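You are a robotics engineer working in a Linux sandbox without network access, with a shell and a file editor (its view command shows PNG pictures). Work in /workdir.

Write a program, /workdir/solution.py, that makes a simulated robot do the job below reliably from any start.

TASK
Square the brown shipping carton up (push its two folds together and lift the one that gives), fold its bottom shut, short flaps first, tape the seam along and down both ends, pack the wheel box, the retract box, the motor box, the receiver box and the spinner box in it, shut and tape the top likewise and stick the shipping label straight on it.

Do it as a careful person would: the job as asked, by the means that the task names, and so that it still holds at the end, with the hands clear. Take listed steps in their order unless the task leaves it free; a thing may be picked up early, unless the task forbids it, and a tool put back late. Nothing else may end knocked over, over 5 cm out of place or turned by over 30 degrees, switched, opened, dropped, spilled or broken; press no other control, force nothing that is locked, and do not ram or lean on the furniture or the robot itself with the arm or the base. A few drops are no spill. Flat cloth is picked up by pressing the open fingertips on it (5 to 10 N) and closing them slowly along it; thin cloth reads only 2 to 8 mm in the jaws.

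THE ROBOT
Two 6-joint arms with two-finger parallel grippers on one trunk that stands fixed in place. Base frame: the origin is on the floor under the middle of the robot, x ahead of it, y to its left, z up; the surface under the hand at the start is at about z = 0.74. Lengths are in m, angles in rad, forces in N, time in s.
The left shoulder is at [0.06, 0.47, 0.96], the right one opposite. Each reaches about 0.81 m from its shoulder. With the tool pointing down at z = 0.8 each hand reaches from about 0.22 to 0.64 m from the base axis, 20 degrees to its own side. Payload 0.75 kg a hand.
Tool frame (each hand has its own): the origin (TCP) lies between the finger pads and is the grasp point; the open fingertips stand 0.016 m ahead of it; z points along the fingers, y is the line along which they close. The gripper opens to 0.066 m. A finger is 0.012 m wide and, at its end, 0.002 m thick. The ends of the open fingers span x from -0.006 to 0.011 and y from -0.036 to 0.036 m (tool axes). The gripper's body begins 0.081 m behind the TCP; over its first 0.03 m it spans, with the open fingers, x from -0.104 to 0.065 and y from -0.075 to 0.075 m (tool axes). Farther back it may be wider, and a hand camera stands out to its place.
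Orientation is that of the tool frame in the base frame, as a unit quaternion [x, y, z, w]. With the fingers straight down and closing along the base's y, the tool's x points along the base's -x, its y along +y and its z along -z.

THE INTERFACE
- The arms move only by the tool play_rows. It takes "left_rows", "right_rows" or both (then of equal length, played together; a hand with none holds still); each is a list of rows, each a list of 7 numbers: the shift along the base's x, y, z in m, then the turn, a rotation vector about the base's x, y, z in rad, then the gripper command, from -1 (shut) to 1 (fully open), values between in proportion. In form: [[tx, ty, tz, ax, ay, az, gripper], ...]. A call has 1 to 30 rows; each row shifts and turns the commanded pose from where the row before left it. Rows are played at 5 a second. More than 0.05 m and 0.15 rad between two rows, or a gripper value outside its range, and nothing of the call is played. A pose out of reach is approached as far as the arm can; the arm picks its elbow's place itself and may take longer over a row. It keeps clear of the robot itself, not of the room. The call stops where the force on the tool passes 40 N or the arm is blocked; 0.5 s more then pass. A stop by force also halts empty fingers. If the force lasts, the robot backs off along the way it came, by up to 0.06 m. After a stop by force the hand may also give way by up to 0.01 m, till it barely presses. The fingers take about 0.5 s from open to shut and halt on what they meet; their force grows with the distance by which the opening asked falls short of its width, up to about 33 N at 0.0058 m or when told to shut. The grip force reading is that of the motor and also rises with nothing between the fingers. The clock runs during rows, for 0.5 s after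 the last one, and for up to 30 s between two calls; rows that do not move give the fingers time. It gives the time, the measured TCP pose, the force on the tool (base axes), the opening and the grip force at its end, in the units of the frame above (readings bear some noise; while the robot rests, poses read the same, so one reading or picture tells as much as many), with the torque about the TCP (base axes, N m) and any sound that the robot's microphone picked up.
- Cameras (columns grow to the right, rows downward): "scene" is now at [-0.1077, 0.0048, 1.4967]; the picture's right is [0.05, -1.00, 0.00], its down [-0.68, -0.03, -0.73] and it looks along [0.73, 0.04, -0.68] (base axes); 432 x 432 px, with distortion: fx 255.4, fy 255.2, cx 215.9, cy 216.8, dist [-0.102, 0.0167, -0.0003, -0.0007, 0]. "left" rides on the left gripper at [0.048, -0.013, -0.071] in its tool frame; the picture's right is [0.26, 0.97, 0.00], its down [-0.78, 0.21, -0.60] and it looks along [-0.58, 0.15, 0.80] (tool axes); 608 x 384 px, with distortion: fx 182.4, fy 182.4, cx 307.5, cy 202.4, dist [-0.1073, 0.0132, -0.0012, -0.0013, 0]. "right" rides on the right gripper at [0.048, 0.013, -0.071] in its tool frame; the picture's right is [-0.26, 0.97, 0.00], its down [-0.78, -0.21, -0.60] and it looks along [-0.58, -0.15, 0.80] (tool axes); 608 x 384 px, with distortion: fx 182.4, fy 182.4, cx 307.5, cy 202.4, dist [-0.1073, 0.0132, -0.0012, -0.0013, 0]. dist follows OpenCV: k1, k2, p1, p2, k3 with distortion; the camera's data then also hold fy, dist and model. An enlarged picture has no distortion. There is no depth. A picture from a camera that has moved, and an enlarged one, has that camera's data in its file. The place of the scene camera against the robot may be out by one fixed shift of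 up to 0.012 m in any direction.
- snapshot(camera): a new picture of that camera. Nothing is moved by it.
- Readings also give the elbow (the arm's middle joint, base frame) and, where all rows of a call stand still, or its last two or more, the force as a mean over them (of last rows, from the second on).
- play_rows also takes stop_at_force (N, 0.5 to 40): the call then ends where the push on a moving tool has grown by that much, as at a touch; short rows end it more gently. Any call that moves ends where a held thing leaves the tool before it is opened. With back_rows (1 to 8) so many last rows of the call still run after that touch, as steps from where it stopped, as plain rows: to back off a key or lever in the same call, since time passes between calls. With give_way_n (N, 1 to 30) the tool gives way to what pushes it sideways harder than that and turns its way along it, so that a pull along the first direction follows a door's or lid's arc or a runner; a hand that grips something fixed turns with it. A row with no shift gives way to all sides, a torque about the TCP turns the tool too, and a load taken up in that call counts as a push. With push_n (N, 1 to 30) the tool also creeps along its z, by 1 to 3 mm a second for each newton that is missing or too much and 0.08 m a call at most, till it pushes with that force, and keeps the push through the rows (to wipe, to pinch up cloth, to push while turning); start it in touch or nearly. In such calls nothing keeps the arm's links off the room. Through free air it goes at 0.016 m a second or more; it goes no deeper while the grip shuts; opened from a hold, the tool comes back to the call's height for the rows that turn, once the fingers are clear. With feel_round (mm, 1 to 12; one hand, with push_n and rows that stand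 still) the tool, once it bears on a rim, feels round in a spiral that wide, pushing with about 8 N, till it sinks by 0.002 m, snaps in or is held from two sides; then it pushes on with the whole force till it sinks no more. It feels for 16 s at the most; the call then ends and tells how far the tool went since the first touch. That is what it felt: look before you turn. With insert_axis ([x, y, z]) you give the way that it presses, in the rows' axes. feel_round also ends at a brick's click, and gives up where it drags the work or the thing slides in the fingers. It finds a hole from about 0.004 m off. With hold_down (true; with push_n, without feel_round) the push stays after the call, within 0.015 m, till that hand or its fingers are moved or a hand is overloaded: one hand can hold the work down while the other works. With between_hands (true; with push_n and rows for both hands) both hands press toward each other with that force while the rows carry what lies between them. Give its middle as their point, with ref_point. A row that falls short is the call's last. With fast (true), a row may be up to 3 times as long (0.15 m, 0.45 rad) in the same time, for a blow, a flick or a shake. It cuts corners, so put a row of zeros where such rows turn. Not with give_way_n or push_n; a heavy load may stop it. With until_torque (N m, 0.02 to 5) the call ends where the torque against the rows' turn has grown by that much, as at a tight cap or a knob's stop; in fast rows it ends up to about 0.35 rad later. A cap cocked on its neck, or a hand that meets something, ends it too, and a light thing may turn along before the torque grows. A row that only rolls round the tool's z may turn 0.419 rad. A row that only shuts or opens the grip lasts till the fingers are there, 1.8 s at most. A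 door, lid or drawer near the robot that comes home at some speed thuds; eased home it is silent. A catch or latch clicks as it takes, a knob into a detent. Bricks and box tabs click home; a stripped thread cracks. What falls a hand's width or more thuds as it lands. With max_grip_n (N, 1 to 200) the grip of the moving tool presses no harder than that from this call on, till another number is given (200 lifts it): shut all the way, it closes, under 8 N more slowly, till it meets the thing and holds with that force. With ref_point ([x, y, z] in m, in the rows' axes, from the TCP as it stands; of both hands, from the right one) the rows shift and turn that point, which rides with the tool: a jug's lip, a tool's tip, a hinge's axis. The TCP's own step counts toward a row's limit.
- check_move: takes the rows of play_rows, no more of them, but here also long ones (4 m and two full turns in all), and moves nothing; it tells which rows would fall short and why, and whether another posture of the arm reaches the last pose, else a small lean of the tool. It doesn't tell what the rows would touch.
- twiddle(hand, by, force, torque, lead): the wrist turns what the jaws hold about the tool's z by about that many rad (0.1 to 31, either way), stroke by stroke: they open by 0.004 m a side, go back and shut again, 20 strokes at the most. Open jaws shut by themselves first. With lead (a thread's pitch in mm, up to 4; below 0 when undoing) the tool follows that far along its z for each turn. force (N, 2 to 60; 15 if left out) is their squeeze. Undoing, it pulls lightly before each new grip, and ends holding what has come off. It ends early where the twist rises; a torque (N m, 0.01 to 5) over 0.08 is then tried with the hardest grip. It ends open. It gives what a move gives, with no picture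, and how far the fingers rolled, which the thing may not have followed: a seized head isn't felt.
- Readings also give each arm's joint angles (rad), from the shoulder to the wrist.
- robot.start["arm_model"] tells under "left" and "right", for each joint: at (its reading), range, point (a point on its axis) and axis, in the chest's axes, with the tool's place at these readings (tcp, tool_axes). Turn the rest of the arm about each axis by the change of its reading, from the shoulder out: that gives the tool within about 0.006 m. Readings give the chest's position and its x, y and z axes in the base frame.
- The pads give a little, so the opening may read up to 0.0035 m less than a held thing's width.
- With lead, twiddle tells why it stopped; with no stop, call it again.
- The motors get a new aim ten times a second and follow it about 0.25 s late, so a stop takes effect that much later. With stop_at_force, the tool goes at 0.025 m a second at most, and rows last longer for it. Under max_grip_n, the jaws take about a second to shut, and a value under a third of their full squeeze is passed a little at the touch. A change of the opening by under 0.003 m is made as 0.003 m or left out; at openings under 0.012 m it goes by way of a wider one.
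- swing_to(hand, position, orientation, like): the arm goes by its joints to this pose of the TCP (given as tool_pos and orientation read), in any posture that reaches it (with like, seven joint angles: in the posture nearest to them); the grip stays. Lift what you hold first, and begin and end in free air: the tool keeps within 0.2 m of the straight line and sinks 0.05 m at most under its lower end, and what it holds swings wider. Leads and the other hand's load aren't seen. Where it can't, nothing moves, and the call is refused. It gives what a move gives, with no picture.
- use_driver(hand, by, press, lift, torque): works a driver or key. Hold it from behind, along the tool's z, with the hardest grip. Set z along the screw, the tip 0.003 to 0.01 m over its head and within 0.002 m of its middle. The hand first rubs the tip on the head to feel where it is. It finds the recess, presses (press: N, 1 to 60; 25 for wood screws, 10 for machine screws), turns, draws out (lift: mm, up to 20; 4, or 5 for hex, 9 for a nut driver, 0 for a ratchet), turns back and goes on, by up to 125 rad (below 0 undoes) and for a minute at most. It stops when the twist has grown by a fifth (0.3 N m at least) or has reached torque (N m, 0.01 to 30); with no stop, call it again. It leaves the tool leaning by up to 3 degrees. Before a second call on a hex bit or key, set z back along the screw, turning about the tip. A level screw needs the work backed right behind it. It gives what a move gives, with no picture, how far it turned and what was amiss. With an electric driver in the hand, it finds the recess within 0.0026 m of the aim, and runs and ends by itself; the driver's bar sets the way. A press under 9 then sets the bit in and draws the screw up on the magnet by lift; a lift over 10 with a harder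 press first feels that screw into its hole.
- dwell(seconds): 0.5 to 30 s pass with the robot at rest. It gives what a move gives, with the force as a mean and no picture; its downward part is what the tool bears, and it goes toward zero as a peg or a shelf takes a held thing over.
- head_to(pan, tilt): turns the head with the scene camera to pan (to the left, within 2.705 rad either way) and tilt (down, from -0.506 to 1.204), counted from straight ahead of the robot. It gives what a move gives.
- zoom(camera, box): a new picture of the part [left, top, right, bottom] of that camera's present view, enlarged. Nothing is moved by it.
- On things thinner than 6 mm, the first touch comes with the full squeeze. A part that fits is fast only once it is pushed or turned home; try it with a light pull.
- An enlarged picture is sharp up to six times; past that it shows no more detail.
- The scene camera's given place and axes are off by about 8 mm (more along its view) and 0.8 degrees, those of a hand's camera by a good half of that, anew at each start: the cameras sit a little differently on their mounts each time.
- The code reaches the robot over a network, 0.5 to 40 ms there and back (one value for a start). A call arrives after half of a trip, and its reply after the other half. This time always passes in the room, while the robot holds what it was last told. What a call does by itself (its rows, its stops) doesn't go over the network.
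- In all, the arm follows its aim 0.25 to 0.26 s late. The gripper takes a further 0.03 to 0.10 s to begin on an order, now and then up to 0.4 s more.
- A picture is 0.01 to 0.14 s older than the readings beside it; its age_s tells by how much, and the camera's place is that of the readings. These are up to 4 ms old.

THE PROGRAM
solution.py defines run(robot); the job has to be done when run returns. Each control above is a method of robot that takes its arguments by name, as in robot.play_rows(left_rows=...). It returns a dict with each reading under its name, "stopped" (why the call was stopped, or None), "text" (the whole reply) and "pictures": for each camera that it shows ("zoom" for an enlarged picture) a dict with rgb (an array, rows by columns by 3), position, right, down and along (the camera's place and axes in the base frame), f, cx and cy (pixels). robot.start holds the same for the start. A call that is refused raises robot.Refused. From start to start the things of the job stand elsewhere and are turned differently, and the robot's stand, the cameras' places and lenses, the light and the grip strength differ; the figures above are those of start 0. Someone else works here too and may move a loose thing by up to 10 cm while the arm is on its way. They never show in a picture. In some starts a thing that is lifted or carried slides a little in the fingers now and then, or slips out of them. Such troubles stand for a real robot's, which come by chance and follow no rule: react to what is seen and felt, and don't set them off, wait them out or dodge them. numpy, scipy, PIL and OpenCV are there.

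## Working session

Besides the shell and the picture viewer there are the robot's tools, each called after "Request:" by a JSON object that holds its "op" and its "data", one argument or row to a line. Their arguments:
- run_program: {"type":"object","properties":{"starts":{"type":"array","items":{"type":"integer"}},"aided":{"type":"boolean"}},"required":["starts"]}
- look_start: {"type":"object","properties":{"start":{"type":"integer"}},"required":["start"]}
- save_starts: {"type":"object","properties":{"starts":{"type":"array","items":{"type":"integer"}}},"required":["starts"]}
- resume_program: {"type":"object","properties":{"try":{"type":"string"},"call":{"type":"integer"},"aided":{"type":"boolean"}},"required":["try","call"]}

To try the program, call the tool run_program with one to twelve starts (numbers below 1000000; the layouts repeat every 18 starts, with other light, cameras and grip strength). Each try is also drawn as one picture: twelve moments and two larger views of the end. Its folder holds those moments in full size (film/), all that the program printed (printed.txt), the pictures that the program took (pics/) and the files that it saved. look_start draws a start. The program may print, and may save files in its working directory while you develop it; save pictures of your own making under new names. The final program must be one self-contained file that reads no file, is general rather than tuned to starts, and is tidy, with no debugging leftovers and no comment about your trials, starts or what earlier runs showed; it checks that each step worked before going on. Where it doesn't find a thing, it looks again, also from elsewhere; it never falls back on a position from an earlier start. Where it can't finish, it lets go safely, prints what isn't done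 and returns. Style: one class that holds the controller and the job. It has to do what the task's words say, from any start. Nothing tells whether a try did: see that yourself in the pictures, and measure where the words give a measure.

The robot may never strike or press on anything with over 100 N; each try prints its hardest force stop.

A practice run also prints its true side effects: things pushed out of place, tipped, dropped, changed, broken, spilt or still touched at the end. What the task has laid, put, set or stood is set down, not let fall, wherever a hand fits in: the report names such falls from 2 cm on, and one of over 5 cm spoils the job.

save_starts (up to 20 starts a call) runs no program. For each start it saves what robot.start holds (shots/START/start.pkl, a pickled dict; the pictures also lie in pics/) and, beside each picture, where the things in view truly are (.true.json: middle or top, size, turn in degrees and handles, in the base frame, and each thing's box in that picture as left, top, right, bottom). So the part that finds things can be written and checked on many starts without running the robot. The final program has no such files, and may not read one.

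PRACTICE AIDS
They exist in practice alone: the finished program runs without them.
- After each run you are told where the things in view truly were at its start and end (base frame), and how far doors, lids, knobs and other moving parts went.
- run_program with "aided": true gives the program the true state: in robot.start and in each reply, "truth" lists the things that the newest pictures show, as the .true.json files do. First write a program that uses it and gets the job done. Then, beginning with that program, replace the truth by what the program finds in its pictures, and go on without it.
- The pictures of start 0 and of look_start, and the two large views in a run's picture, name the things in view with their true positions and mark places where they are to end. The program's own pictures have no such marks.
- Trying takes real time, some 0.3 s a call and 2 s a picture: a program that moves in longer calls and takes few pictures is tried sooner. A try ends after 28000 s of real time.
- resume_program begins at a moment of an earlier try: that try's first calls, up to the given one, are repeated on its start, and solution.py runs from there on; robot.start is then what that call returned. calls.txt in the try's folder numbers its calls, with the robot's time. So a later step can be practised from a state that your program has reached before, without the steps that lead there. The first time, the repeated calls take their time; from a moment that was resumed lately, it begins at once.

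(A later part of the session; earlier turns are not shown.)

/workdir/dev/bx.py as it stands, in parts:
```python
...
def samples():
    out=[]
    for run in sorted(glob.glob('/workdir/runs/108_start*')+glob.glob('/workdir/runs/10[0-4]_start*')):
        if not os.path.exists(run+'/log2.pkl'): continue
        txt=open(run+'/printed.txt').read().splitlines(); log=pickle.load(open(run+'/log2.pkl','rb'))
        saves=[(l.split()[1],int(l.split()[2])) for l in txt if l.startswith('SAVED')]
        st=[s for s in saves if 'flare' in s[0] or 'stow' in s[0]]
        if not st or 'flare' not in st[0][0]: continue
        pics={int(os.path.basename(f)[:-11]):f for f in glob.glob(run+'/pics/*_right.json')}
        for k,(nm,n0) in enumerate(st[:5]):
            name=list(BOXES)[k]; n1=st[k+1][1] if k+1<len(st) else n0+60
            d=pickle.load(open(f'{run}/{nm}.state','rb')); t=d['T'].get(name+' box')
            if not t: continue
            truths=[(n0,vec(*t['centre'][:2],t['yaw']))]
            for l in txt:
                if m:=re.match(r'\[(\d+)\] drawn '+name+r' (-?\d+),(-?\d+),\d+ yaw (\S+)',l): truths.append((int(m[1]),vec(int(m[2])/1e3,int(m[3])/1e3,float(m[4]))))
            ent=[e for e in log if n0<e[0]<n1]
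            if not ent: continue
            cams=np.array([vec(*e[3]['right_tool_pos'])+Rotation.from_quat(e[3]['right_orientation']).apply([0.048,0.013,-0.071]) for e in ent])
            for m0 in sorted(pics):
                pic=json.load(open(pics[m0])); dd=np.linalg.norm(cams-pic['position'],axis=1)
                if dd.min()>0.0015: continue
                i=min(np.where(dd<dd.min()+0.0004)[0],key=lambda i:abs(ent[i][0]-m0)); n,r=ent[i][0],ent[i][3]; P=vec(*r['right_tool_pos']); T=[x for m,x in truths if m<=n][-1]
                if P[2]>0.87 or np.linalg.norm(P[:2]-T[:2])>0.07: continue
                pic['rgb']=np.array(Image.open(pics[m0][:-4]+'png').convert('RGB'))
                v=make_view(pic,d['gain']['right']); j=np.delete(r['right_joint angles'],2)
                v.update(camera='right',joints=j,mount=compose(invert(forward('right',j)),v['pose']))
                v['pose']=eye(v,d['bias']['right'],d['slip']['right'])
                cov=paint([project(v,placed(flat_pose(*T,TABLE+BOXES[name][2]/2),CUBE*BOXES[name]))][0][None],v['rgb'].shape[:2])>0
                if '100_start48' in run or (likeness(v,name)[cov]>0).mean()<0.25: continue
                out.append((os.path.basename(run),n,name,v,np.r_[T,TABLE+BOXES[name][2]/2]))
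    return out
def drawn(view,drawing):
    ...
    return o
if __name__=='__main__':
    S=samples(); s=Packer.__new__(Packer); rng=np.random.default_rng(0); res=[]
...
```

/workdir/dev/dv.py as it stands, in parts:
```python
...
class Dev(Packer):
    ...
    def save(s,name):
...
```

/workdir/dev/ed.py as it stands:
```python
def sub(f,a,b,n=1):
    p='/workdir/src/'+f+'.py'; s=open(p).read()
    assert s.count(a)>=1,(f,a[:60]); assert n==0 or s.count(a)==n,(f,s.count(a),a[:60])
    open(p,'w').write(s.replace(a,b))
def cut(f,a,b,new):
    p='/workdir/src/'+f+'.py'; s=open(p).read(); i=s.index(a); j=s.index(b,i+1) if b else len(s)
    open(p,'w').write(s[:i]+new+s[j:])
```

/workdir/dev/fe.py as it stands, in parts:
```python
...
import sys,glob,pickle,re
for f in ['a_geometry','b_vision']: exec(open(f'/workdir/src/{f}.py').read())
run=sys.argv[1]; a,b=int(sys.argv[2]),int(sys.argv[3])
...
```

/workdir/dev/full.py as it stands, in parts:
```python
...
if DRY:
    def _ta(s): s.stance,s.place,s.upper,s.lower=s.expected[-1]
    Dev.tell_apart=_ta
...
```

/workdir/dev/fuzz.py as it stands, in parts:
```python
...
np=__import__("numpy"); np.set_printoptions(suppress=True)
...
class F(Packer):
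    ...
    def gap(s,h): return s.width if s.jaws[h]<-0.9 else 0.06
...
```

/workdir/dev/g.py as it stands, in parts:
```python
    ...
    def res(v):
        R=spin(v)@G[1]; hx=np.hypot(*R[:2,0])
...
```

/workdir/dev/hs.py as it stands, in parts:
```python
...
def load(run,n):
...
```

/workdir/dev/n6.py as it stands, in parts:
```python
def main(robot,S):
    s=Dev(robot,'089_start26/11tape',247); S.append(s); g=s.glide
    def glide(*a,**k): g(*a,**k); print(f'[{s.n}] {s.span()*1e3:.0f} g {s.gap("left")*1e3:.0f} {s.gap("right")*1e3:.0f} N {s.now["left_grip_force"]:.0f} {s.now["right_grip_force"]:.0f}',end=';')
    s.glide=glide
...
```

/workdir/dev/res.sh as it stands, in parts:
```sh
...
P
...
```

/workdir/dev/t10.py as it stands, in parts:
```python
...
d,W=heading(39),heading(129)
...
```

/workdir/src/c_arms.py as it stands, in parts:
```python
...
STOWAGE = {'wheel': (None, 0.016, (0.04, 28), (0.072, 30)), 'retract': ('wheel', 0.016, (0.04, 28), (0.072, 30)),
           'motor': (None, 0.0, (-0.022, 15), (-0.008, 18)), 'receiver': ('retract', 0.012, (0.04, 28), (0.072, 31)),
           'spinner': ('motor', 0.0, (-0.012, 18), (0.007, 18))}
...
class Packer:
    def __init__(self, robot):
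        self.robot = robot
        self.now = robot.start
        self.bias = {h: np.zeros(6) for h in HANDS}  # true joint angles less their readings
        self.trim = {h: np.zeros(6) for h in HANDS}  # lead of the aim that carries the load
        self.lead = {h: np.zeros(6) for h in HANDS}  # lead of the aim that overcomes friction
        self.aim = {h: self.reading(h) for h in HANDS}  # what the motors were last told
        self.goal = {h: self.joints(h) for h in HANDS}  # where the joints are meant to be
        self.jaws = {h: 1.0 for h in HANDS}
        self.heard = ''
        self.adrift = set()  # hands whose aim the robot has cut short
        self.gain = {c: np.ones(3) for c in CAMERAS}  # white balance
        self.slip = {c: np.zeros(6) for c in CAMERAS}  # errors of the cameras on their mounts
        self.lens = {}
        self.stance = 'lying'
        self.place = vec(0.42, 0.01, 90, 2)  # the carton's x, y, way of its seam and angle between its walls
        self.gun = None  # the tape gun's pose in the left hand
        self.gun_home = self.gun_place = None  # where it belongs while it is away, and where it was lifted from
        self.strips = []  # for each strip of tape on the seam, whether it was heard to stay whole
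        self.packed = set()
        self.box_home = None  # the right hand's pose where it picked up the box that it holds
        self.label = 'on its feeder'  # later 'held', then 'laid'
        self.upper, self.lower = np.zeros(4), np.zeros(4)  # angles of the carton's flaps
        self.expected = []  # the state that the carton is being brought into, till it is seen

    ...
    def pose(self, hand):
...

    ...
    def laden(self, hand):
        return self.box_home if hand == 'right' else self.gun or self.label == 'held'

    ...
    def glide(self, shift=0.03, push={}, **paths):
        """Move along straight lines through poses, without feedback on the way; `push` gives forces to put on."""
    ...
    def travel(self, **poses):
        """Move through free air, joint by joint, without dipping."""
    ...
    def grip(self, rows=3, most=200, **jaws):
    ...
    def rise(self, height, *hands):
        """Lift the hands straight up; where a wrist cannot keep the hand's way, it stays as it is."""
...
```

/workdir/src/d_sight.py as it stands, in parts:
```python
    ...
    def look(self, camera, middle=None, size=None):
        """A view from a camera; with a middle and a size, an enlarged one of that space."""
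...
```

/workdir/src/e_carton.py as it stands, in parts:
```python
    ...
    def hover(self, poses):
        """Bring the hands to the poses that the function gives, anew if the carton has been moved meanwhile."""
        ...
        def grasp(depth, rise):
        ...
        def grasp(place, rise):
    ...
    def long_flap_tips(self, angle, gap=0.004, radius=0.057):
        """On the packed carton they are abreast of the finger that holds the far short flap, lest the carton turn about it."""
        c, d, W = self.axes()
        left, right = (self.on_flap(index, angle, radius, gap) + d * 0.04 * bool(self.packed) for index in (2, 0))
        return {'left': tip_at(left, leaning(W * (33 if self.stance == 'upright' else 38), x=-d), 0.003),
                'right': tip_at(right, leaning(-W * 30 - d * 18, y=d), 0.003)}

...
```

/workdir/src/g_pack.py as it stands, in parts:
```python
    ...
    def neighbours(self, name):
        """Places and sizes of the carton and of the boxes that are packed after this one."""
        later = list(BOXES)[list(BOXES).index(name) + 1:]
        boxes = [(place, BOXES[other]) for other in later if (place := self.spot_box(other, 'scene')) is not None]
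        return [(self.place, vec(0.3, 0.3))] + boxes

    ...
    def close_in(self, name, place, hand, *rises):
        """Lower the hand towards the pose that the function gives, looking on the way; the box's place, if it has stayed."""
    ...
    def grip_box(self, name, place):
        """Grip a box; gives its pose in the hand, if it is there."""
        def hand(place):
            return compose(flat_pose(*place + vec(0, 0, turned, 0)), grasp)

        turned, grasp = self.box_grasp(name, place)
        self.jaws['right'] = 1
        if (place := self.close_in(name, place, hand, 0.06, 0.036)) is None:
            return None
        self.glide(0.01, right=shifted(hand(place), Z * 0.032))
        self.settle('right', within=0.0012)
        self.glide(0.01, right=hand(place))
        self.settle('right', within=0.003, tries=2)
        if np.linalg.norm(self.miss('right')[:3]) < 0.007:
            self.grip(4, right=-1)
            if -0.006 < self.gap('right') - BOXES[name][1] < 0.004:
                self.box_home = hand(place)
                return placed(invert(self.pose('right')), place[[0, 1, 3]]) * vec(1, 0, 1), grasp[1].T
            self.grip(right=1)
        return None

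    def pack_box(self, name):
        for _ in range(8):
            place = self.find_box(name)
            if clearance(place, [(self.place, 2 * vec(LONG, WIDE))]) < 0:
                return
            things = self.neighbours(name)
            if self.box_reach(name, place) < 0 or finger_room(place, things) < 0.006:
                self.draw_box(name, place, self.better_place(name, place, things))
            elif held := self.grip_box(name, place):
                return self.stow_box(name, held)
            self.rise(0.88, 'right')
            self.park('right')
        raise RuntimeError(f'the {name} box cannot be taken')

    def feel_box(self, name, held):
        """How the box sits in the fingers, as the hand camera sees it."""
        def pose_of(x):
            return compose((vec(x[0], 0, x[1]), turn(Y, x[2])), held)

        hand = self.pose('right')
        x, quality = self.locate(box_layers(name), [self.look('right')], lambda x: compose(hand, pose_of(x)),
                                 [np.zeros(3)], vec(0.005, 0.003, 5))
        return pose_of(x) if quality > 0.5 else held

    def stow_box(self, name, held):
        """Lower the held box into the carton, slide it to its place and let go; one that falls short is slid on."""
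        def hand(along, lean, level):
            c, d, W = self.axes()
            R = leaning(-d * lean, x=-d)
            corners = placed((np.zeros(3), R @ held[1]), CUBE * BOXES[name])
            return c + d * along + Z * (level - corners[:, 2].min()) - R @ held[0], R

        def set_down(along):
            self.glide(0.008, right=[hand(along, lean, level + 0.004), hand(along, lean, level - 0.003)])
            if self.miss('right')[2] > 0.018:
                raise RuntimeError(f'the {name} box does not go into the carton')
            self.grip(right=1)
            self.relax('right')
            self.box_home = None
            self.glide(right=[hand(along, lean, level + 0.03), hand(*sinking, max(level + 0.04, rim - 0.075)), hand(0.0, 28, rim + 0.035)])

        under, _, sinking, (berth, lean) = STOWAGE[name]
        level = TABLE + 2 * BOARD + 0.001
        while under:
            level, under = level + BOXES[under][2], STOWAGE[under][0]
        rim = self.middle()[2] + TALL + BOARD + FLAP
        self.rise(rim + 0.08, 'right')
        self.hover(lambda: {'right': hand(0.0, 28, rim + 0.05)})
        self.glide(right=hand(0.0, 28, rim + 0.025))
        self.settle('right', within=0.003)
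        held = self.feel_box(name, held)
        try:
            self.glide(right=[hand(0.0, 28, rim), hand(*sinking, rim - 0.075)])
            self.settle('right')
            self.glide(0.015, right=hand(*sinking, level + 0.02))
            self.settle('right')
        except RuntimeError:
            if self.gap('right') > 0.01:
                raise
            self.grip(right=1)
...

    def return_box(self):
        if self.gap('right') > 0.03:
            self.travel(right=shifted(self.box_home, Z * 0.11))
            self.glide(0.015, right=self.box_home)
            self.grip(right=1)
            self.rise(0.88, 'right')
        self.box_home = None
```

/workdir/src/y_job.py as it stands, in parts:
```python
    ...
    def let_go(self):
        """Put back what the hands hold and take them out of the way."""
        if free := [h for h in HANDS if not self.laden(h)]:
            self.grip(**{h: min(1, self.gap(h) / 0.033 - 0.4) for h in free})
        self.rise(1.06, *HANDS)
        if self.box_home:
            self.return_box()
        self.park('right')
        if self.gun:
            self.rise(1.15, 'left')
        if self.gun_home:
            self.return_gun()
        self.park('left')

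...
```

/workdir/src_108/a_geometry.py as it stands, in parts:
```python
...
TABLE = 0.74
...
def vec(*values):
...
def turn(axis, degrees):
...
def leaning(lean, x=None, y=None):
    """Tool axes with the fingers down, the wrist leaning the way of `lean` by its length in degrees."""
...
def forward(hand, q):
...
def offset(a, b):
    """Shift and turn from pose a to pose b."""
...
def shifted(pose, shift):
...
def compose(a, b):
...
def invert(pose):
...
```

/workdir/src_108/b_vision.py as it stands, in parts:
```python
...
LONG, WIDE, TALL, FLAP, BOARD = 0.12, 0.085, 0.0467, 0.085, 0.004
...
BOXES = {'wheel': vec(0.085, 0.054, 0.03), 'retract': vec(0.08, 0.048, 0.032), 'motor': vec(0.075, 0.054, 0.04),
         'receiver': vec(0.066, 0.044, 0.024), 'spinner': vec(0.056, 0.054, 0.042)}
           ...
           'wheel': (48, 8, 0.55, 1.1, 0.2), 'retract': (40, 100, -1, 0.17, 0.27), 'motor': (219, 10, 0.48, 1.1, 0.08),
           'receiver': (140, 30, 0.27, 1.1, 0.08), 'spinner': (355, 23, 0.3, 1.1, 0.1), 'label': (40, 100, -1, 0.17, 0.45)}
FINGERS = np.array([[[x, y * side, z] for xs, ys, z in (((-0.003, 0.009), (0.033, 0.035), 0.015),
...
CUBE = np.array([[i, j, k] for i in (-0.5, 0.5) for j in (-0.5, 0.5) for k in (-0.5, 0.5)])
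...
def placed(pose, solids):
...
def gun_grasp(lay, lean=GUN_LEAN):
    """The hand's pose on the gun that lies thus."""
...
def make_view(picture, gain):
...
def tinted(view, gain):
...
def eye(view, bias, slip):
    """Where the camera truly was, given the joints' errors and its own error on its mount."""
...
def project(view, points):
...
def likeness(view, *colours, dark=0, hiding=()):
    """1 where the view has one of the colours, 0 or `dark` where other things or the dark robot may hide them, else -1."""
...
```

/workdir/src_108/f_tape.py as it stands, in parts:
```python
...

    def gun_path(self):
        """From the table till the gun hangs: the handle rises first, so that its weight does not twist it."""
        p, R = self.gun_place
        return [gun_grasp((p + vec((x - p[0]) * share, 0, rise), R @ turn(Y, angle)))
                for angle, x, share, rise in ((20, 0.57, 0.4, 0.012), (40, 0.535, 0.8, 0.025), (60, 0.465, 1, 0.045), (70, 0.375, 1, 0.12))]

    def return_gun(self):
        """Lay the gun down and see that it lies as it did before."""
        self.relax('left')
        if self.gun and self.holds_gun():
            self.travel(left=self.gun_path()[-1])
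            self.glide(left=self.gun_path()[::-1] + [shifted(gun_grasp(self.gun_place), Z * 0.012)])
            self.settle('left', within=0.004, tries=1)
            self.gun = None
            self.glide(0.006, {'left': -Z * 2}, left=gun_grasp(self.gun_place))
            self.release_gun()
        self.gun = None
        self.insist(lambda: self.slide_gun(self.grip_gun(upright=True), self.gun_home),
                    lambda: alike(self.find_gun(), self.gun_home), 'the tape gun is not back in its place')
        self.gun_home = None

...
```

View /workdir/view/a.png

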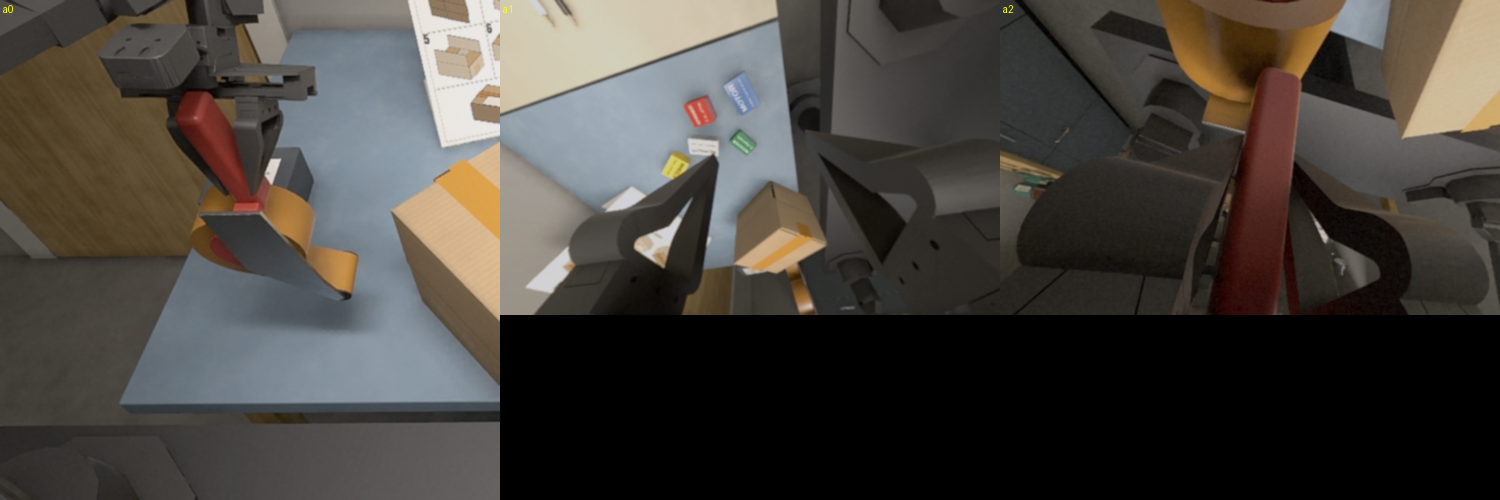

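```bash
cd /workdir; python3 - <<'P'
exec(open('dev/ed.py').read())
sub('f_tape','''    def gun_path(self):
        """From the table till the gun hangs: the handle rises first, so that its weight does not twist it."""''','''    def gun_path(self, least=0.0):
        """From the table till the gun hangs, at least this high: the handle rises first, so that its weight does not twist it."""''')
sub('f_tape',"(x - p[0]) * share, 0, rise), R @ turn(Y, angle)))","(x - p[0]) * share, 0, max(rise, least)), R @ turn(Y, angle)))")
sub('f_tape','''        """Lay the gun down and see that it lies as it did before."""''','''        """Lay the gun down, with room for it to have swung in the fingers, and see that it lies as it did before."""''')
sub('f_tape',"self.gun_path()[::-1] + [shifted(gun_grasp(self.gun_place), Z * 0.012)])","self.gun_path(0.065)[::-1] + [shifted(gun_grasp(self.gun_place), Z * rise) for rise in (0.04, 0.012)])")
cut('g_pack',"    def feel_box","    def stow_box",'''    def feel_box(self, name, held):
        """How the box sits in the fingers, as the hand camera sees it; it may have slid or swung."""
        def pose_of(x):
            return compose((vec(x[0], 0, x[1]), turn(Y, x[2])), held)

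        def draw(x):
            return [project(view, placed(compose(self.pose('right'), pose_of(x)), CUBE[None] * BOXES[name]))]

        view = self.look('right')
        fits = [fit(draw, guess, guess, vec(0.005, 0.003, 5), [view], [likeness(view, name)], (14, 8, 5, 3))
                for guess in np.outer(range(-70, 21, 10), Z)]
        x, quality = max(fits, key=lambda found: found[1] - 0.1 * (abs(found[0][2]) > 10))
        return pose_of(x) if quality > 0.45 else held

''')
P
cat > dev/bh.py <<'P'
"""offline test of in-hand box fits"""
exec(open('/workdir/dev/bx.py').read().split("if __name__")[0])
def held_samples():
    out=[]
    for run in sorted(glob.glob('/workdir/runs/108_start*')+glob.glob('/workdir/runs/10[0-4]_start*')):
        if not os.path.exists(run+'/log2.pkl'): continue
        txt=open(run+'/printed.txt').read().splitlines(); log=pickle.load(open(run+'/log2.pkl','rb'))
        st=[(l.split()[1],int(l.split()[2])) for l in txt if l.startswith('SAVED') and ('flare' in l or 'stow' in l)]
        if not st or 'flare' not in st[0][0]: continue
        pics=[(f,json.load(open(f))) for f in glob.glob(run+'/pics/*_right.json')]
        for k,(nm,n0) in enumerate(st[:min(5,len(st)-1)]):
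            name=list(BOXES)[k]; d=pickle.load(open(f'{run}/{nm}.state','rb'))
            for e in log:
                r=e[3]
                if n0<e[0]<st[k+1][1] and r['right_grip_force']>10 and r['right_finger_gap']>0.03 and r['right_tool_pos'][2]>0.94:
                    cam=vec(*r['right_tool_pos'])+Rotation.from_quat(r['right_orientation']).apply([0.048,0.013,-0.071])
                    for f,pic in pics:
                        if np.linalg.norm(cam-pic['position'])<0.0004 and abs(int(os.path.basename(f)[:-11])-e[0])<25 and f not in [o[0] for o in out]:
                            pic=dict(pic,rgb=np.array(Image.open(f[:-4]+'png').convert('RGB')))
                            v=make_view(pic,d['gain']['right']); j=np.delete(r['right_joint angles'],2)
                            v.update(camera='right',joints=j,mount=compose(invert(forward('right',j)),v['pose'])); v['pose']=eye(v,d['bias']['right'],d['slip']['right'])
                            out.append((f,name,v,forward('right',j+d['bias']['right'])))
    for f in sorted(glob.glob('/workdir/runs/109_start64/b?.pkl')+glob.glob('/workdir/runs/1[1-9]*/held_*.pkl')):
        v=tinted(pickle.load(open(f,'rb')),1); d=pickle.load(open(glob.glob('/workdir/runs/108_start'+f.split('start')[1][:2]+'/*flare.state')[0],'rb'))
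        out.append((f,'wheel' if '109' in f else f.split('_')[-2],v,forward('right',v['joints']+d['bias']['right'])))
    return out
S=held_samples(); s=Packer.__new__(Packer); res=[]; Q=[]
if len(sys.argv)>1: exec(sys.argv[1])
_f=fit
def fit(*a): r=_f(*a); Q.append(r); return r
for f,name,v,hand in S:
    size=BOXES[name]; held=invert((vec(STOWAGE[name][1],0,max(0.024,size[2]-0.012)-size[2]/2),leaning(X*(STOWAGE[name][3][1]-3),x=X)))
    s.look=lambda c:v; s.pose=lambda h:hand; Q.clear(); new=s.feel_box(name,held); o=offset(held,new); x,q=max(Q,key=lambda f:f[1]-0.1*(abs(f[0][2])>10))
    res.append((f[14:].replace('pics/','')[:22],name,q,x,v,compose(hand,new),max([q for x,q in Q if abs(x[2])>10]+[0])))
for name in BOXES:
    a=np.array([(r[2],*r[3]*vec(1e3,1e3,1),r[6]) for r in res if r[1]==name and r[0][:3]<'109']); print(name,len(a),'q',np.percentile(a[:,0],[0,20,50]).round(2),'x z swing',*[np.percentile(a[:,k],[0,50,100]).round() for k in(1,2,3)],'alt q',a[:,4].max().round(2))
bad=([r for r in res if r[0][:3]>='109'][::-1]+sorted([r for r in res if r[0][:3]<'109'],key=lambda r:r[2]-(abs(r[3][2])>10)))[:12]
for r in bad: print(r[0],r[1],round(r[2],2),(r[3]*vec(1e3,1e3,1)).round())
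ims=[drawn(r[4],[project(r[4],placed(r[5],CUBE*BOXES[r[1]]))])[40:300,140:490] for r in bad]
Image.fromarray(np.vstack([np.hstack(ims[i:i+4]) for i in (0,4,8)])).save('/workdir/view/a.png')
P
time python3 dev/bh.py
```

```text
Traceback (most recent call last):
  File "/workdir/dev/bh.py", line 36, in <module>
    a=np.array([(r[2],*r[3]*vec(1e3,1e3,1),r[6]) for r in res if r[1]==name and r[0][:3]<'109']); print(name,len(a),'q',np.percentile(a[:,0],[0,20,50]).round(2),'x z swing',*[np.percentile(a[:,k],[0,50,100]).round() for k in(1,2,3)],'alt q',a[:,4].max().round(2))
                                                                                                                                      ~^^^^^
IndexError: too many indices for array: array is 1-dimensional, but 2 were indexed

real	0m6.355s
user	0m2.712s
sys	0m2.025s
```

View /workdir/view/a.png

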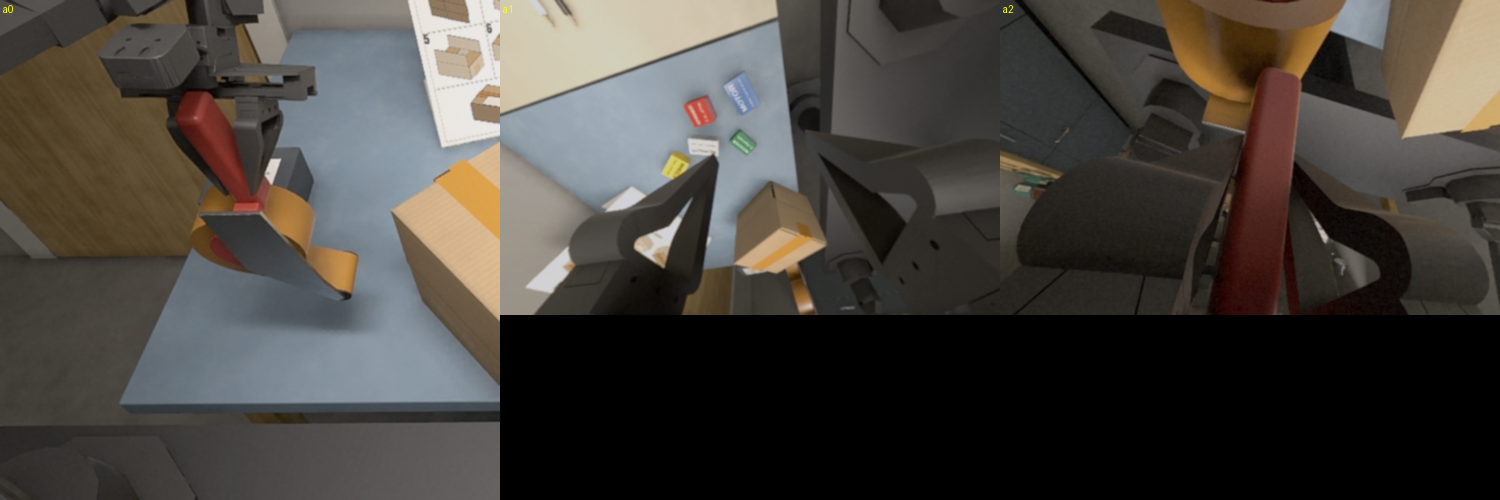

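```bash
cd /workdir; sed -i "s/<0.0004 and abs(int(os.path.basename(f)\[:-11\])-e\[0\])<25/<0.0015/" dev/bh.py; time python3 dev/bh.py
```

```text
wheel 21 q [0.   0.4  0.85] x z swing [-2.  0.  4.] [-4. -0.  2.] [-10.  -2.   1.] alt q 0.57
retract 20 q [0.03 0.15 0.31] x z swing [-10.  -1.   4.] [-2.  1.  8.] [-9. -1. 19.] alt q 0.54
motor 19 q [0.   0.   0.84] x z swing [-3. -0.  3.] [-6. -1.  1.] [-10.  -2.   0.] alt q 0.61
receiver 14 q [0.01 0.48 0.83] x z swing [-3. -1.  4.] [-4. -1.  2.] [-3. -0.  4.] alt q 0.68
spinner 15 q [0.  0.4 0.8] x z swing [-4.  0. 11.] [-3. -0.  3.] [-10.  -0.  16.] alt q 0.99
109_start64/b2.pkl wheel 0.38 [4. 5. 5.]
109_start64/b1.pkl wheel 0.58 [ 5. 10. 23.]
109_start64/b0.pkl wheel 0.58 [ 4. 10. 22.]
100_start57/395_right. retract 0.16 [-7.  4. 19.]
100_start57/552_right. spinner 0.75 [ 0. -1. 16.]
100_start48/525_right. wheel 0.0 [ -0.  -0. -10.]
100_start49/471_right. wheel 0.0 [ -0.  -0. -10.]
100_start50/602_right. spinner 0.0 [ -0.  -0. -10.]
100_start52/588_right. motor 0.0 [ -0.  -0. -10.]
100_start55/484_right. motor 0.0 [ -0.  -0. -10.]
100_start56/549_right. motor 0.0 [ -0.  -0. -10.]
100_start56/493_right. motor 0.0 [ -0.  -0. -10.]
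real	0m29.260s
user	0m26.454s
sys	0m1.526s
```

View /workdir/view/a.png

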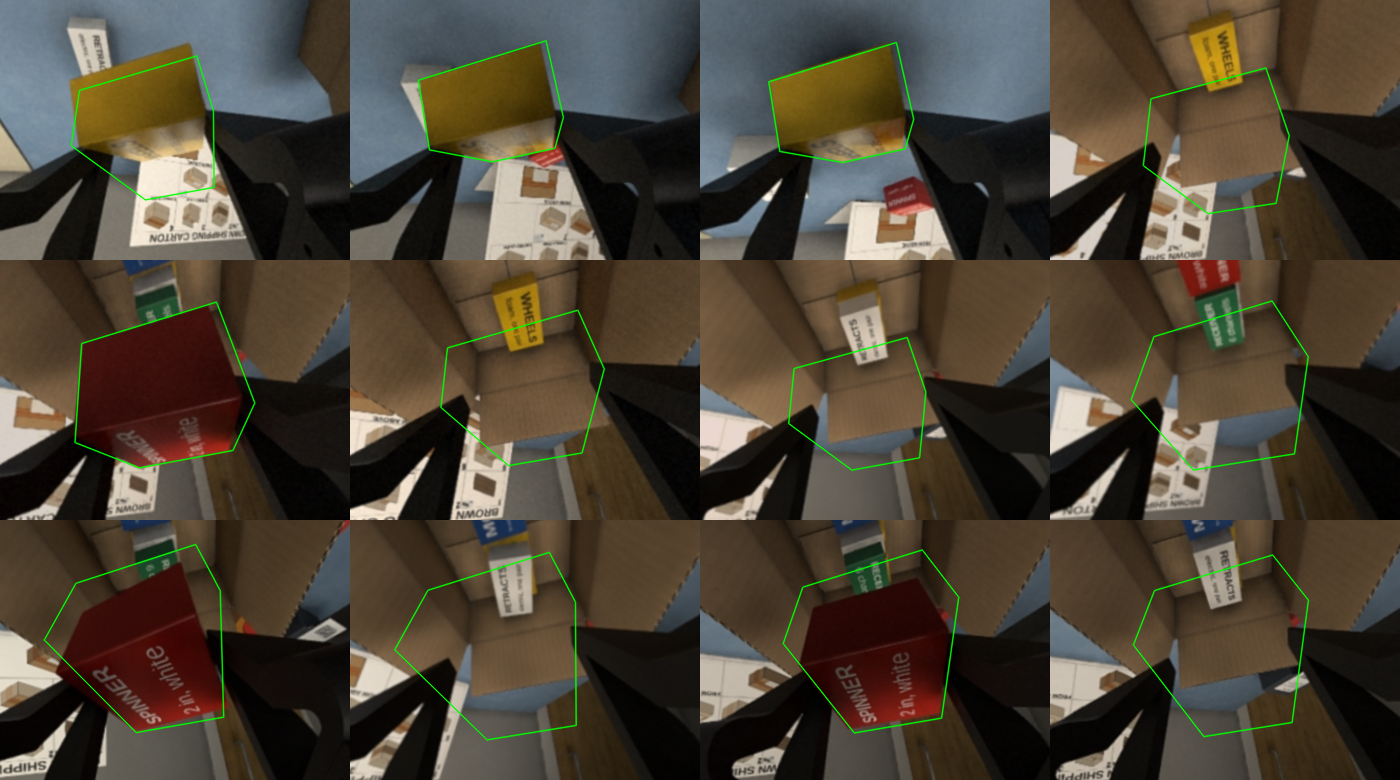

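```bash
cd /workdir; python3 - <<'P'
exec(open('dev/ed.py').read())
sub('g_pack',"for guess in np.outer(range(-70, 21, 10), Z)]","for guess in [vec(0, slid, swing) for slid in (0, 0.01) for swing in range(-12, 61, 12)]]")
s=open('dev/bh.py').read()
s=s.replace("                            out.append((f,name,v,forward('right',j+d['bias']['right'])))","                            px=v['rgb'][150:175,290:330].mean((0,1)); ok={'wheel':px[2]<0.25*px[0] and px[1]>0.65*px[0],'retract':px[2]>0.72*px[0] and px[2]<1.2*px[0] and px[1]<1.2*px[0],'motor':px[2]>1.8*px[0],'receiver':px[1]>1.5*px[0] and px[1]>px[2],'spinner':px[0]>2.2*px[1]}[name]\n                            if ok: out.append((f,name,v,forward('right',j+d['bias']['right'])))")
s=s.replace("for r in bad: print(r[0],r[1],round(r[2],2),(r[3]*vec(1e3,1e3,1)).round())","for r in bad: print(r[0],r[1],round(r[2],2),(r[3]*vec(1e3,1e3,1)).round(),[round(float(np.median(c[150:175,290:330])),2) for c in r[4]['hsv']])")
open('dev/bh.py','w').write(s)
P
time python3 dev/bh.py
```

```text
wheel 17 q [0.4  0.82 0.9 ] x z swing [-2.  0.  4.] [-3. -1.  2.] [-4. -2. -0.] alt q 0.58
retract 15 q [0.24 0.32 0.4 ] x z swing [-5. -1.  1.] [-2.  3. 12.] [-10.  -2.   6.] alt q 0.64
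motor 9 q [0.76 0.81 0.85] x z swing [-3. -0.  2.] [-6. -1.  1.] [-4. -1.  0.] alt q 0.52
receiver 12 q [0.74 0.81 0.87] x z swing [-3. -1.  1.] [-4. -1.  2.] [-3. -0.  3.] alt q 0.75
spinner 12 q [0.52 0.77 0.84] x z swing [-3. -0.  5.] [-5. -1.  2.] [-3.  0. 16.] alt q 1.0
109_start64/b2.pkl wheel 0.49 [ 4.  9. 16.] [42.14, 0.8, 0.37]
109_start64/b1.pkl wheel 0.59 [ 5. 10. 22.] [41.89, 0.86, 0.3]
109_start64/b0.pkl wheel 0.6 [ 4. 10. 23.] [43.3, 0.83, 0.34]
100_start54/528_right. spinner 0.52 [ 5. -5. 15.] [4.49, 0.93, 0.26]
100_start57/552_right. spinner 0.76 [ 0. -1. 16.] [4.38, 0.8, 0.22]
108_start70/475_right. retract 0.24 [-1.  1. -2.] [33.77, 0.2, 0.28]
100_start55/442_right. retract 0.27 [-5. 11. -1.] [37.14, 0.17, 0.21]
100_start58/426_right. retract 0.3 [-0.  3. -4.] [37.81, 0.21, 0.24]
100_start56/446_right. retract 0.32 [-1. -1. -2.] [35.85, 0.2, 0.23]
108_start69/453_right. retract 0.33 [-5.  5. -4.] [37.13, 0.2, 0.23]
100_start49/458_right. retract 0.37 [-5.  7. -6.] [37.5, 0.17, 0.22]
100_start58/393_right. wheel 0.4 [ 4. -3. -1.] [43.14, 0.89, 0.3]
real	0m30.806s
user	0m27.904s
sys	0m1.289s
```

View /workdir/view/a.png

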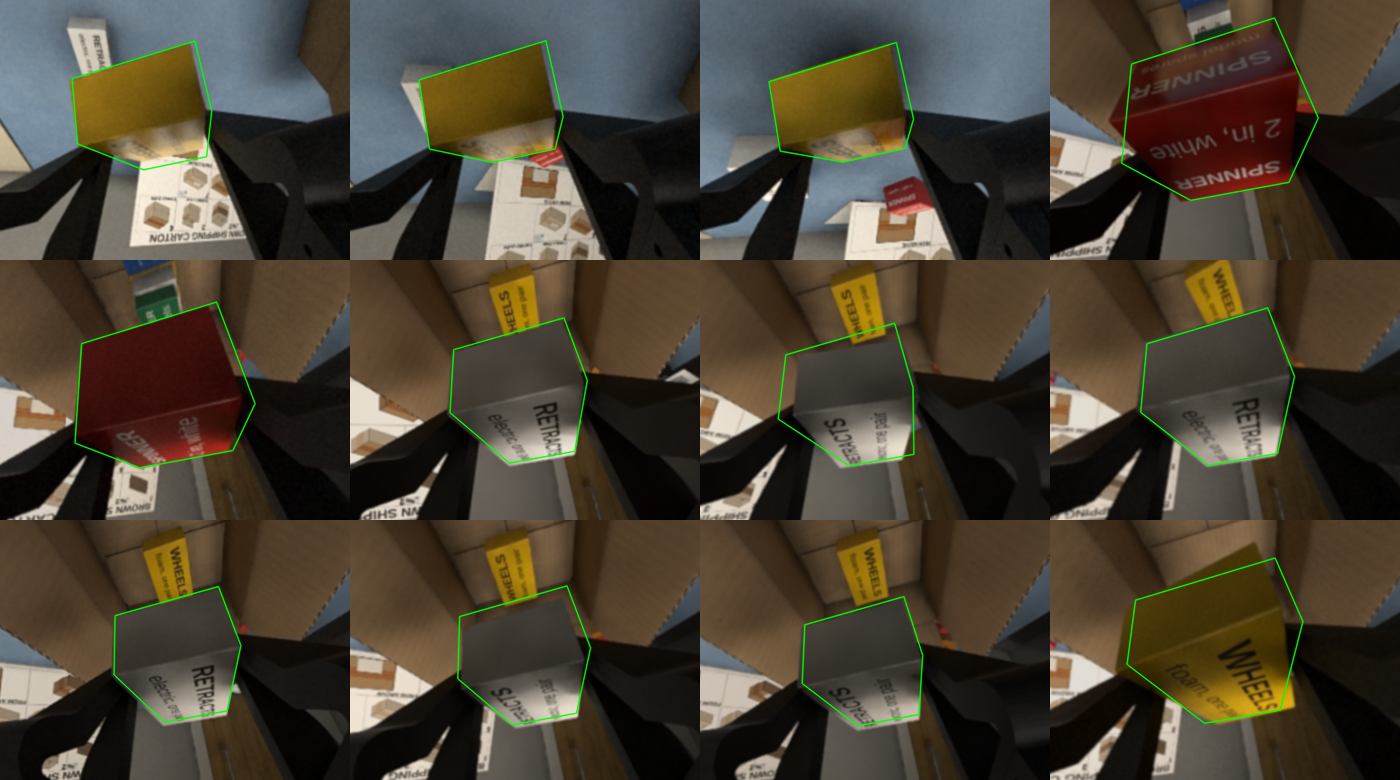

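```bash
cd /workdir; python3 - <<'P'
exec(open('dev/ed.py').read())
sub('b_vision',"'label': (40, 100, -1, 0.17, 0.45)}","'label': (40, 100, -1, 0.17, 0.45),\n           'shaded white': (40, 100, -1, 0.3, 0.16)}")
sub('g_pack',"""        view = self.look('right')
        fits = [fit(draw, guess, guess, vec(0.005, 0.003, 5), [view], [likeness(view, name)], (14, 8, 5, 3))""","""        view = self.look('right')
        like = likeness(view, 'shaded white' if name == 'retract' else name)
        fits = [fit(draw, guess, guess, vec(0.005, 0.003, 5), [view], [like], (14, 8, 5, 3))""")
sub('c_arms',"self.box_home = None  # the right hand's pose where it picked up the box that it holds","self.box = None  # the held box's name, its pose in the right hand, and the hand's pose where it picked it up")
sub('c_arms',"return self.box_home if","return self.box if")
sub('y_job',"if self.box_home:","if self.box:")
sub('g_pack',"""                self.box_home = hand(place)
                return placed(invert(self.pose('right')), place[[0, 1, 3]]) * vec(1, 0, 1), grasp[1].T
            self.grip(right=1)
        return None
""","""                held = placed(invert(self.pose('right')), place[[0, 1, 3]]) * vec(1, 0, 1), grasp[1].T
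                self.box = name, held, hand(place)
            else:
                self.grip(right=1)
""")
sub('g_pack','''        """Grip a box; gives its pose in the hand, if it is there."""\n''','')
sub('g_pack',"""        if (place := self.close_in(name, place, hand, 0.06, 0.036)) is None:
            return None
""","""        if (place := self.close_in(name, place, hand, 0.06, 0.036)) is None:
            return
""")
sub('g_pack',"""            elif held := self.grip_box(name, place):
                return self.stow_box(name, held)
""","""            else:
                self.grip_box(name, place)
            if self.box:
                self.stow_box(*self.box[:2])
                break
""")
sub('g_pack',"""2 * vec(LONG, WIDE))]) < 0:
                return
""","""2 * vec(LONG, WIDE))]) < 0:
                break
""")
sub('g_pack',"""        raise RuntimeError(f'the {name} box cannot be taken')
""","""        else:
            raise RuntimeError(f'the {name} box cannot be taken')
        self.packed.add(name)
""")
sub('g_pack',"""        later = list(BOXES)[list(BOXES).index(name) + 1:]
        boxes = [(place, BOXES[other]) for other in later if""","""        others = [other for other in BOXES if other != name and other not in self.packed]
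        boxes = [(place, BOXES[other]) for other in others if""")
sub('g_pack','''"""Places and sizes of the carton and of the boxes that are packed after this one."""''','''"""Places and sizes of the carton and of the other boxes on the table."""''')
sub('g_pack',"            self.box_home = None\n            self.glide(right=[hand(along","            self.box = None\n            self.glide(right=[hand(along")
sub('g_pack',"""        self.rise(rim + 0.08, 'right')
        self.hover(lambda: {'right': hand(0.0, 28, rim + 0.05)})""","""        self.rise(rim + 0.11, 'right')
        self.hover(lambda: {'right': hand(0.0, 28, rim + 0.08)})""")
sub('g_pack',"""        held = self.feel_box(name, held)
        try:""","""        picked, held = held, self.feel_box(name, held)
        if np.linalg.norm(offset(picked, held)[3:]) > 0.33:
            raise RuntimeError(f'the {name} box has swung in the fingers')
        try:""")
cut('g_pack',"    def return_box",None,'''    def return_box(self):
        """Set the held box down where it was taken from, on its lowest edge if it has swung."""
        name, held, home = self.box
        if self.gap('right') > 0.03:
            self.travel(right=shifted(home, Z * 0.13))
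            corners = placed(compose(home, self.feel_box(name, held)), CUBE * BOXES[name])
            self.glide(0.015, right=shifted(home, Z * (TABLE - corners[:, 2].min())))
            self.grip(right=1)
            self.rise(0.88, 'right')
        self.box = None
''')
P
python3 dev/bh.py | head -12; grep -n 'box_home' src/*.py dev/{dv,g,p1,full,fuzz}.py; cat dev/fuzz.py | head -90
```

```text
wheel 17 q [0.4  0.82 0.9 ] x z swing [-2.  0.  4.] [-3. -1.  2.] [-4. -2. -0.] alt q 0.58
retract 15 q [0.4  0.56 0.61] x z swing [-5.  0.  2.] [-6. -2.  7.] [-7. -2.  2.] alt q 0.57
motor 9 q [0.76 0.81 0.85] x z swing [-3. -0.  2.] [-6. -1.  1.] [-4. -1.  0.] alt q 0.52
receiver 12 q [0.74 0.81 0.87] x z swing [-3. -1.  1.] [-4. -1.  2.] [-3. -0.  3.] alt q 0.75
spinner 12 q [0.52 0.77 0.84] x z swing [-3. -0.  5.] [-5. -1.  2.] [-3.  0. 16.] alt q 1.0
109_start64/b2.pkl wheel 0.49 [ 4.  9. 16.] [42.14, 0.8, 0.37]
109_start64/b1.pkl wheel 0.59 [ 5. 10. 22.] [41.89, 0.86, 0.3]
109_start64/b0.pkl wheel 0.6 [ 4. 10. 23.] [43.3, 0.83, 0.34]
100_start54/528_right. spinner 0.52 [ 5. -5. 15.] [4.49, 0.93, 0.26]
100_start57/552_right. spinner 0.76 [ 0. -1. 16.] [4.38, 0.8, 0.22]
100_start58/393_right. wheel 0.4 [ 4. -3. -1.] [43.14, 0.89, 0.3]
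100_start55/442_right. retract 0.4 [-5.  7. -5.] [37.14, 0.17, 0.21]
import glob,sys,collections,traceback
np=__import__("numpy"); np.set_printoptions(suppress=True)
exec(''.join(open(f).read() for f in sorted(glob.glob('/workdir/src/[a-y]_*.py'))))
rng=np.random.default_rng(int(sys.argv[2]) if len(sys.argv)>2 else 0)
class F(Packer):
    def __init__(s):
        s.goal={h:inverse(h,(vec(0.33,0.38*SIDE[h],1.06),frame(-Z,x=Y*SIDE[h]))) for h in HANDS}; g=s.goal
        s.joints=lambda h:g[h]; s.reading=lambda h:forward(h,g[h])
        Packer.__init__(s,type('R',(),{'start':{}})); s.joints=lambda h:s.goal[h]; s.notes=set(); s.width=0.022
    def call(s,*a,**k): return {'text':'','stopped':None}
    def gap(s,h): return s.width if s.jaws[h]<-0.9 else 0.06
    def drive(s,paths,push={},again=0):
        st=[f for f in traceback.extract_stack() if f.name not in('drive','glide','travel','creep','roll','<module>','hover','squeeze','rise','park','<lambda>','insist','trial','settle')][-1]; w=f'{st.name}:{st.lineno}'
        for h,p in paths.items():
            for q in p:
                if np.abs(q-s.goal[h]).max()>0.6: s.notes.add(f'jump {h} {w}')
                if q[4]<0.12: s.notes.add(f'straight {h} {w}')
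                s.goal[h]=q
                if stretch(h,forward(h,q))>0.597: s.notes.add(f'stretch {h} {w}')
        s.heard+='rip'
    def survey(s,*a,**k): return 0
    def tell_apart(s,*a): s.stance,s.place,s.upper,s.lower=s.expected[-1]
    def look(s,*a): return None
    def learn_load(s,h): pass
    def fit_box(s,name,view,g,sp): return g[0],1
    def find_box(s,name): return s.box.copy()
    def feel_box(s,name,held): return compose((vec(rng.normal(0,0.003),0,rng.normal(0,0.002)),turn(Y,rng.normal(0,2))),held)
    def draw_box(s,name,place,shift):
        Packer.draw_box(s,name,place,shift); s.box[:2]+=shift[:2]; s.draws+=1; s.notes.add(f'(draw {s.draws})')
        if clearance(placed(flat_pose(*s.box),CUBE*BOXES[name]),s.neighbours(name))<0: s.notes.add('bump')
    def spot_box(s,n,c): return s.others[n]
    def find_gun(s): return s.lay
    def fit_gun(s,*a): return s.lay
    def slide_gun(s,lay,goal): Packer.slide_gun(s,lay,goal); s.lay=goal
    def locate(s,*a,**k): return rng.normal(0,1,6)*vec(0.005,0,0.003,0,0.06,0),1
    def roller_place(s):
        return Packer.roller_place(s)+vec(6 if Packer.roller_place(s)[0]<0 else -8,0)
    def find_label(s): return s.label
    def feel_label(s): return LABEL_GRASP
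    def fit_label(s,v,g,sp): return g[0],1
    def tape_shows(s,*a): return np.ones(1,bool)
def trial(kind):
    s=F(); s.stance='upright'; s.place=np.r_[TAPE_PLACE+rng.normal(0,1,3)*vec(0.008,0.008,2.5),89]; info=''
    s.lay=flat_pose(rng.uniform(0.49,0.68),rng.uniform(0.255,0.31),rng.uniform(-8,8),0.769); s.label=flat_pose(rng.uniform(0.42,0.6),rng.uniform(0.465,0.52),rng.uniform(-8,8),0.815)
    try:
        if kind=='box':
            name=rng.choice(list(BOXES)); s.width=BOXES[name][1]
            while True:
                p=vec(rng.uniform(0.22,0.72),rng.uniform(-0.47,-0.07))
                if np.any(np.abs((p-s.place[:2])@turn(Z,s.place[2])[:2,:2])>(0.19,0.18)) and np.linalg.norm(p-shoulder('right')[:2])<0.775: break
            s.box=np.r_[p,rng.uniform(0,360),TABLE+BOXES[name][2]/2]; s.draws=0; s.others={}
            for n in BOXES:
                while True:
                    o=np.r_[rng.uniform(0.24,0.7),rng.uniform(-0.47,-0.1),rng.uniform(0,360),0.76]
                    if min(np.linalg.norm((o-b)[:2]) for b in [s.box,*s.others.values()])>0.097 and clearance(o,[(s.place,vec(0.38,0.36))])>0: break
                s.others[n]=o
            info=f'{name} {s.box.round(2)} r {np.linalg.norm(p-shoulder("right")[:2]):.2f}'; s.pack_box(name)
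        if kind in('bottom','top'):
            if kind=='bottom': s.stance='on stilts'
            s.upper[:]=48,90,48,90; s.tape_seam(); s.strips=[True]; s.taped(); info=str(s.lay[0].round(2))
        if kind=='fold': s.flare_long_flaps(); s.fold_top()
        if kind=='corner': s.upper[:]=48,90,48,90; s.place[:3]+=rng.normal(0,1,3)*vec(0.025,0.025,8); s.slide_by_corners(TAPE_PLACE)
        if kind=='label': s.stick_label()
        if kind=='roll': s.stance='on stilts'; s.roll_over(); s.place[:3]+=rng.normal(0,1,3)*vec(0.012,0.012,6); s.carry(TAPE_PLACE)
        if kind=='start':
            s.stance='on stilts'; s.place=np.r_[STAND_PLACE+rng.normal(0,1,3)*vec(0.012,0.012,4),32]; s.twist_square(); s.place[:3]+=rng.normal(0,1,3)*vec(0.01,0.01,4)
            s.start_short_flaps(); s.fold_short_flaps(); s.carry(TAPE_PLACE); s.crease_long_flaps()
    except RuntimeError as e:
        st=[f for f in traceback.extract_tb(e.__traceback__) if f.name not in('drive','glide','travel','creep','roll','hover','squeeze','rise','park','<lambda>','insist','trial','solve','route','<listcomp>')][-1]
        s.notes.add(f'ERR {st.name}:{st.lineno} {str(e)[:27]}')
    return s.notes,info+f' {(s.place*vec(1e3,1e3,1,1)).round()}'
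for kind in sys.argv[1].split(','):
    C=collections.defaultdict(list); N=300 if kind=='box' else 25
    for _ in range(N):
        notes,info=trial(kind)
        for n in notes: C[n].append(info)
    print('==',kind,N)
    for n,l in sorted(C.items()): print(' ',n,len(l),l[0])
```

```bash
cd /workdir; sed -i 's/s\.box\b/s.bx/g; s/def tell_apart(s,\*a): s.stance/def tell_apart(s,*a):\n        if not a: s.stance/; s/s.flare_long_flaps(); s.fold_top()/s.flare_long_flaps(); s.packed={1}; s.near=lambda *a:True; s.fold_top(); s.upper[2]=0; s.fold_top(); s.upper[0]=0; s.fold_top()/' dev/fuzz.py; sed -i 's/    def _ta(s): s.stance,s.place,s.upper,s.lower=s.expected\[-1\]/    def _ta(s,*a):\n        if not a: s.stance,s.place,s.upper,s.lower=s.expected[-1]/' dev/full.py; python3 dev/fuzz.py box,fold,bottom,top 2>&1 | cut -c1-150
```

```text
== box 300
  (draw 1) 81 receiver [  0.71  -0.27 271.24   0.75] r 0.68 [376.  55.  41.  89.]
  (draw 2) 21 receiver [  0.71  -0.27 271.24   0.75] r 0.68 [376.  55.  41.  89.]
  (draw 3) 5 spinner [ 0.24 -0.44 10.01  0.76] r 0.18 [352.  61.  38.  89.]
  (draw 4) 3 wheel [  0.34  -0.22 216.72   0.76] r 0.37 [355.  62.  43.  89.]
  (draw 5) 1 wheel [  0.29  -0.24 221.97   0.76] r 0.33 [362.  71.  41.  89.]
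  (draw 6) 1 wheel [  0.29  -0.24 221.97   0.76] r 0.33 [362.  71.  41.  89.]
  (draw 7) 1 wheel [  0.29  -0.24 221.97   0.76] r 0.33 [362.  71.  41.  89.]
  (draw 8) 1 wheel [  0.29  -0.24 221.97   0.76] r 0.33 [362.  71.  41.  89.]
  ERR pack_box:1580 the wheel box cannot be tak 1 wheel [  0.29  -0.24 221.97   0.76] r 0.33 [362.  71.  41.  89.]
  jump right close_in:1505 1 retract [ 0.35 -0.33 31.49  0.76] r 0.32 [373.  59.  36.  89.]
  stretch right close_in:1503 17 receiver [  0.71  -0.27 271.24   0.75] r 0.68 [376.  55.  41.  89.]
  stretch right close_in:1505 1 spinner [  0.71  -0.25 172.67   0.76] r 0.68 [364.  64.  43.  89.]
  stretch right stow_box:1621 6 spinner [  0.36  -0.41 259.98   0.76] r 0.31 [369.  75.  40.  89.]
== fold 25
  stretch right crease_long_flaps:1096 5  [382.  66.  42.  89.]
  stretch right fold_long_flaps:1075 3  [376.  73.  43.  89.]
  stretch right fold_top:1127 13  [378.  68.  39.  89.]
  stretch right fold_top:1128 8  [382.  66.  42.  89.]
  stretch right leave_long_flaps:1085 5  [382.  66.  42.  89.]
  stretch right leave_long_flaps:1087 5  [382.  66.  42.  89.]
== bottom 25
  jump left release_gun:1261 3 [0.54 0.31 0.77] [363.  62.  37.  89.]
  jump left return_gun:1288 17 [0.64 0.28 0.77] [388.  58.  42.  89.]
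  jump left take_gun:1275 22 [0.64 0.28 0.77] [388.  58.  42.  89.]
  straight left release_gun:1261 1 [0.65 0.31 0.77] [362.  66.  40.  89.]
  straight left return_gun:1288 1 [0.65 0.31 0.77] [362.  66.  40.  89.]
  stretch left tape_far_end:1379 3 [0.6  0.29 0.77] [374.  55.  36.  89.]
  stretch left tape_far_end:1380 3 [0.6  0.29 0.77] [374.  55.  36.  89.]
  stretch left tape_far_end:1381 1 [0.66 0.26 0.77] [372.  59.  39.  89.]
  stretch right tape_along:1368 1 [0.52 0.28 0.77] [382.  75.  40.  89.]
== top 25
  jump left release_gun:1261 1 [0.66 0.31 0.77] [371.  68.  40.  89.]
  jump left return_gun:1288 16 [0.55 0.27 0.77] [356.  67.  39.  89.]
  jump left take_gun:1275 24 [0.56 0.29 0.77] [364.  67.  37.  89.]
```

```bash
cd /workdir; sed -i 's/d \* 0.04 \* bool(self.packed)/d * 0.03 * bool(self.packed)/; s/leaning(-W \* 30 - d \* 18, y=d)/leaning(-W * 30 - d * (24 if self.packed else 18), y=d)/' src/e_carton.py; python3 dev/fuzz.py fold 2>&1 | cut -c1-150
bash dev/res.sh "108_start65/19stow:15:16:s.packed=set(BOXES);s.tracing=''" "108_start70/19stow:15:16:s.packed=set(BOXES)" "108_start71/15stow:12:13:s.packed={'wheel','retract'}" | tail -8
```

```text
== fold 25
108_start65 568
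108_start70 598
108_start71 423
dry ok 635
```

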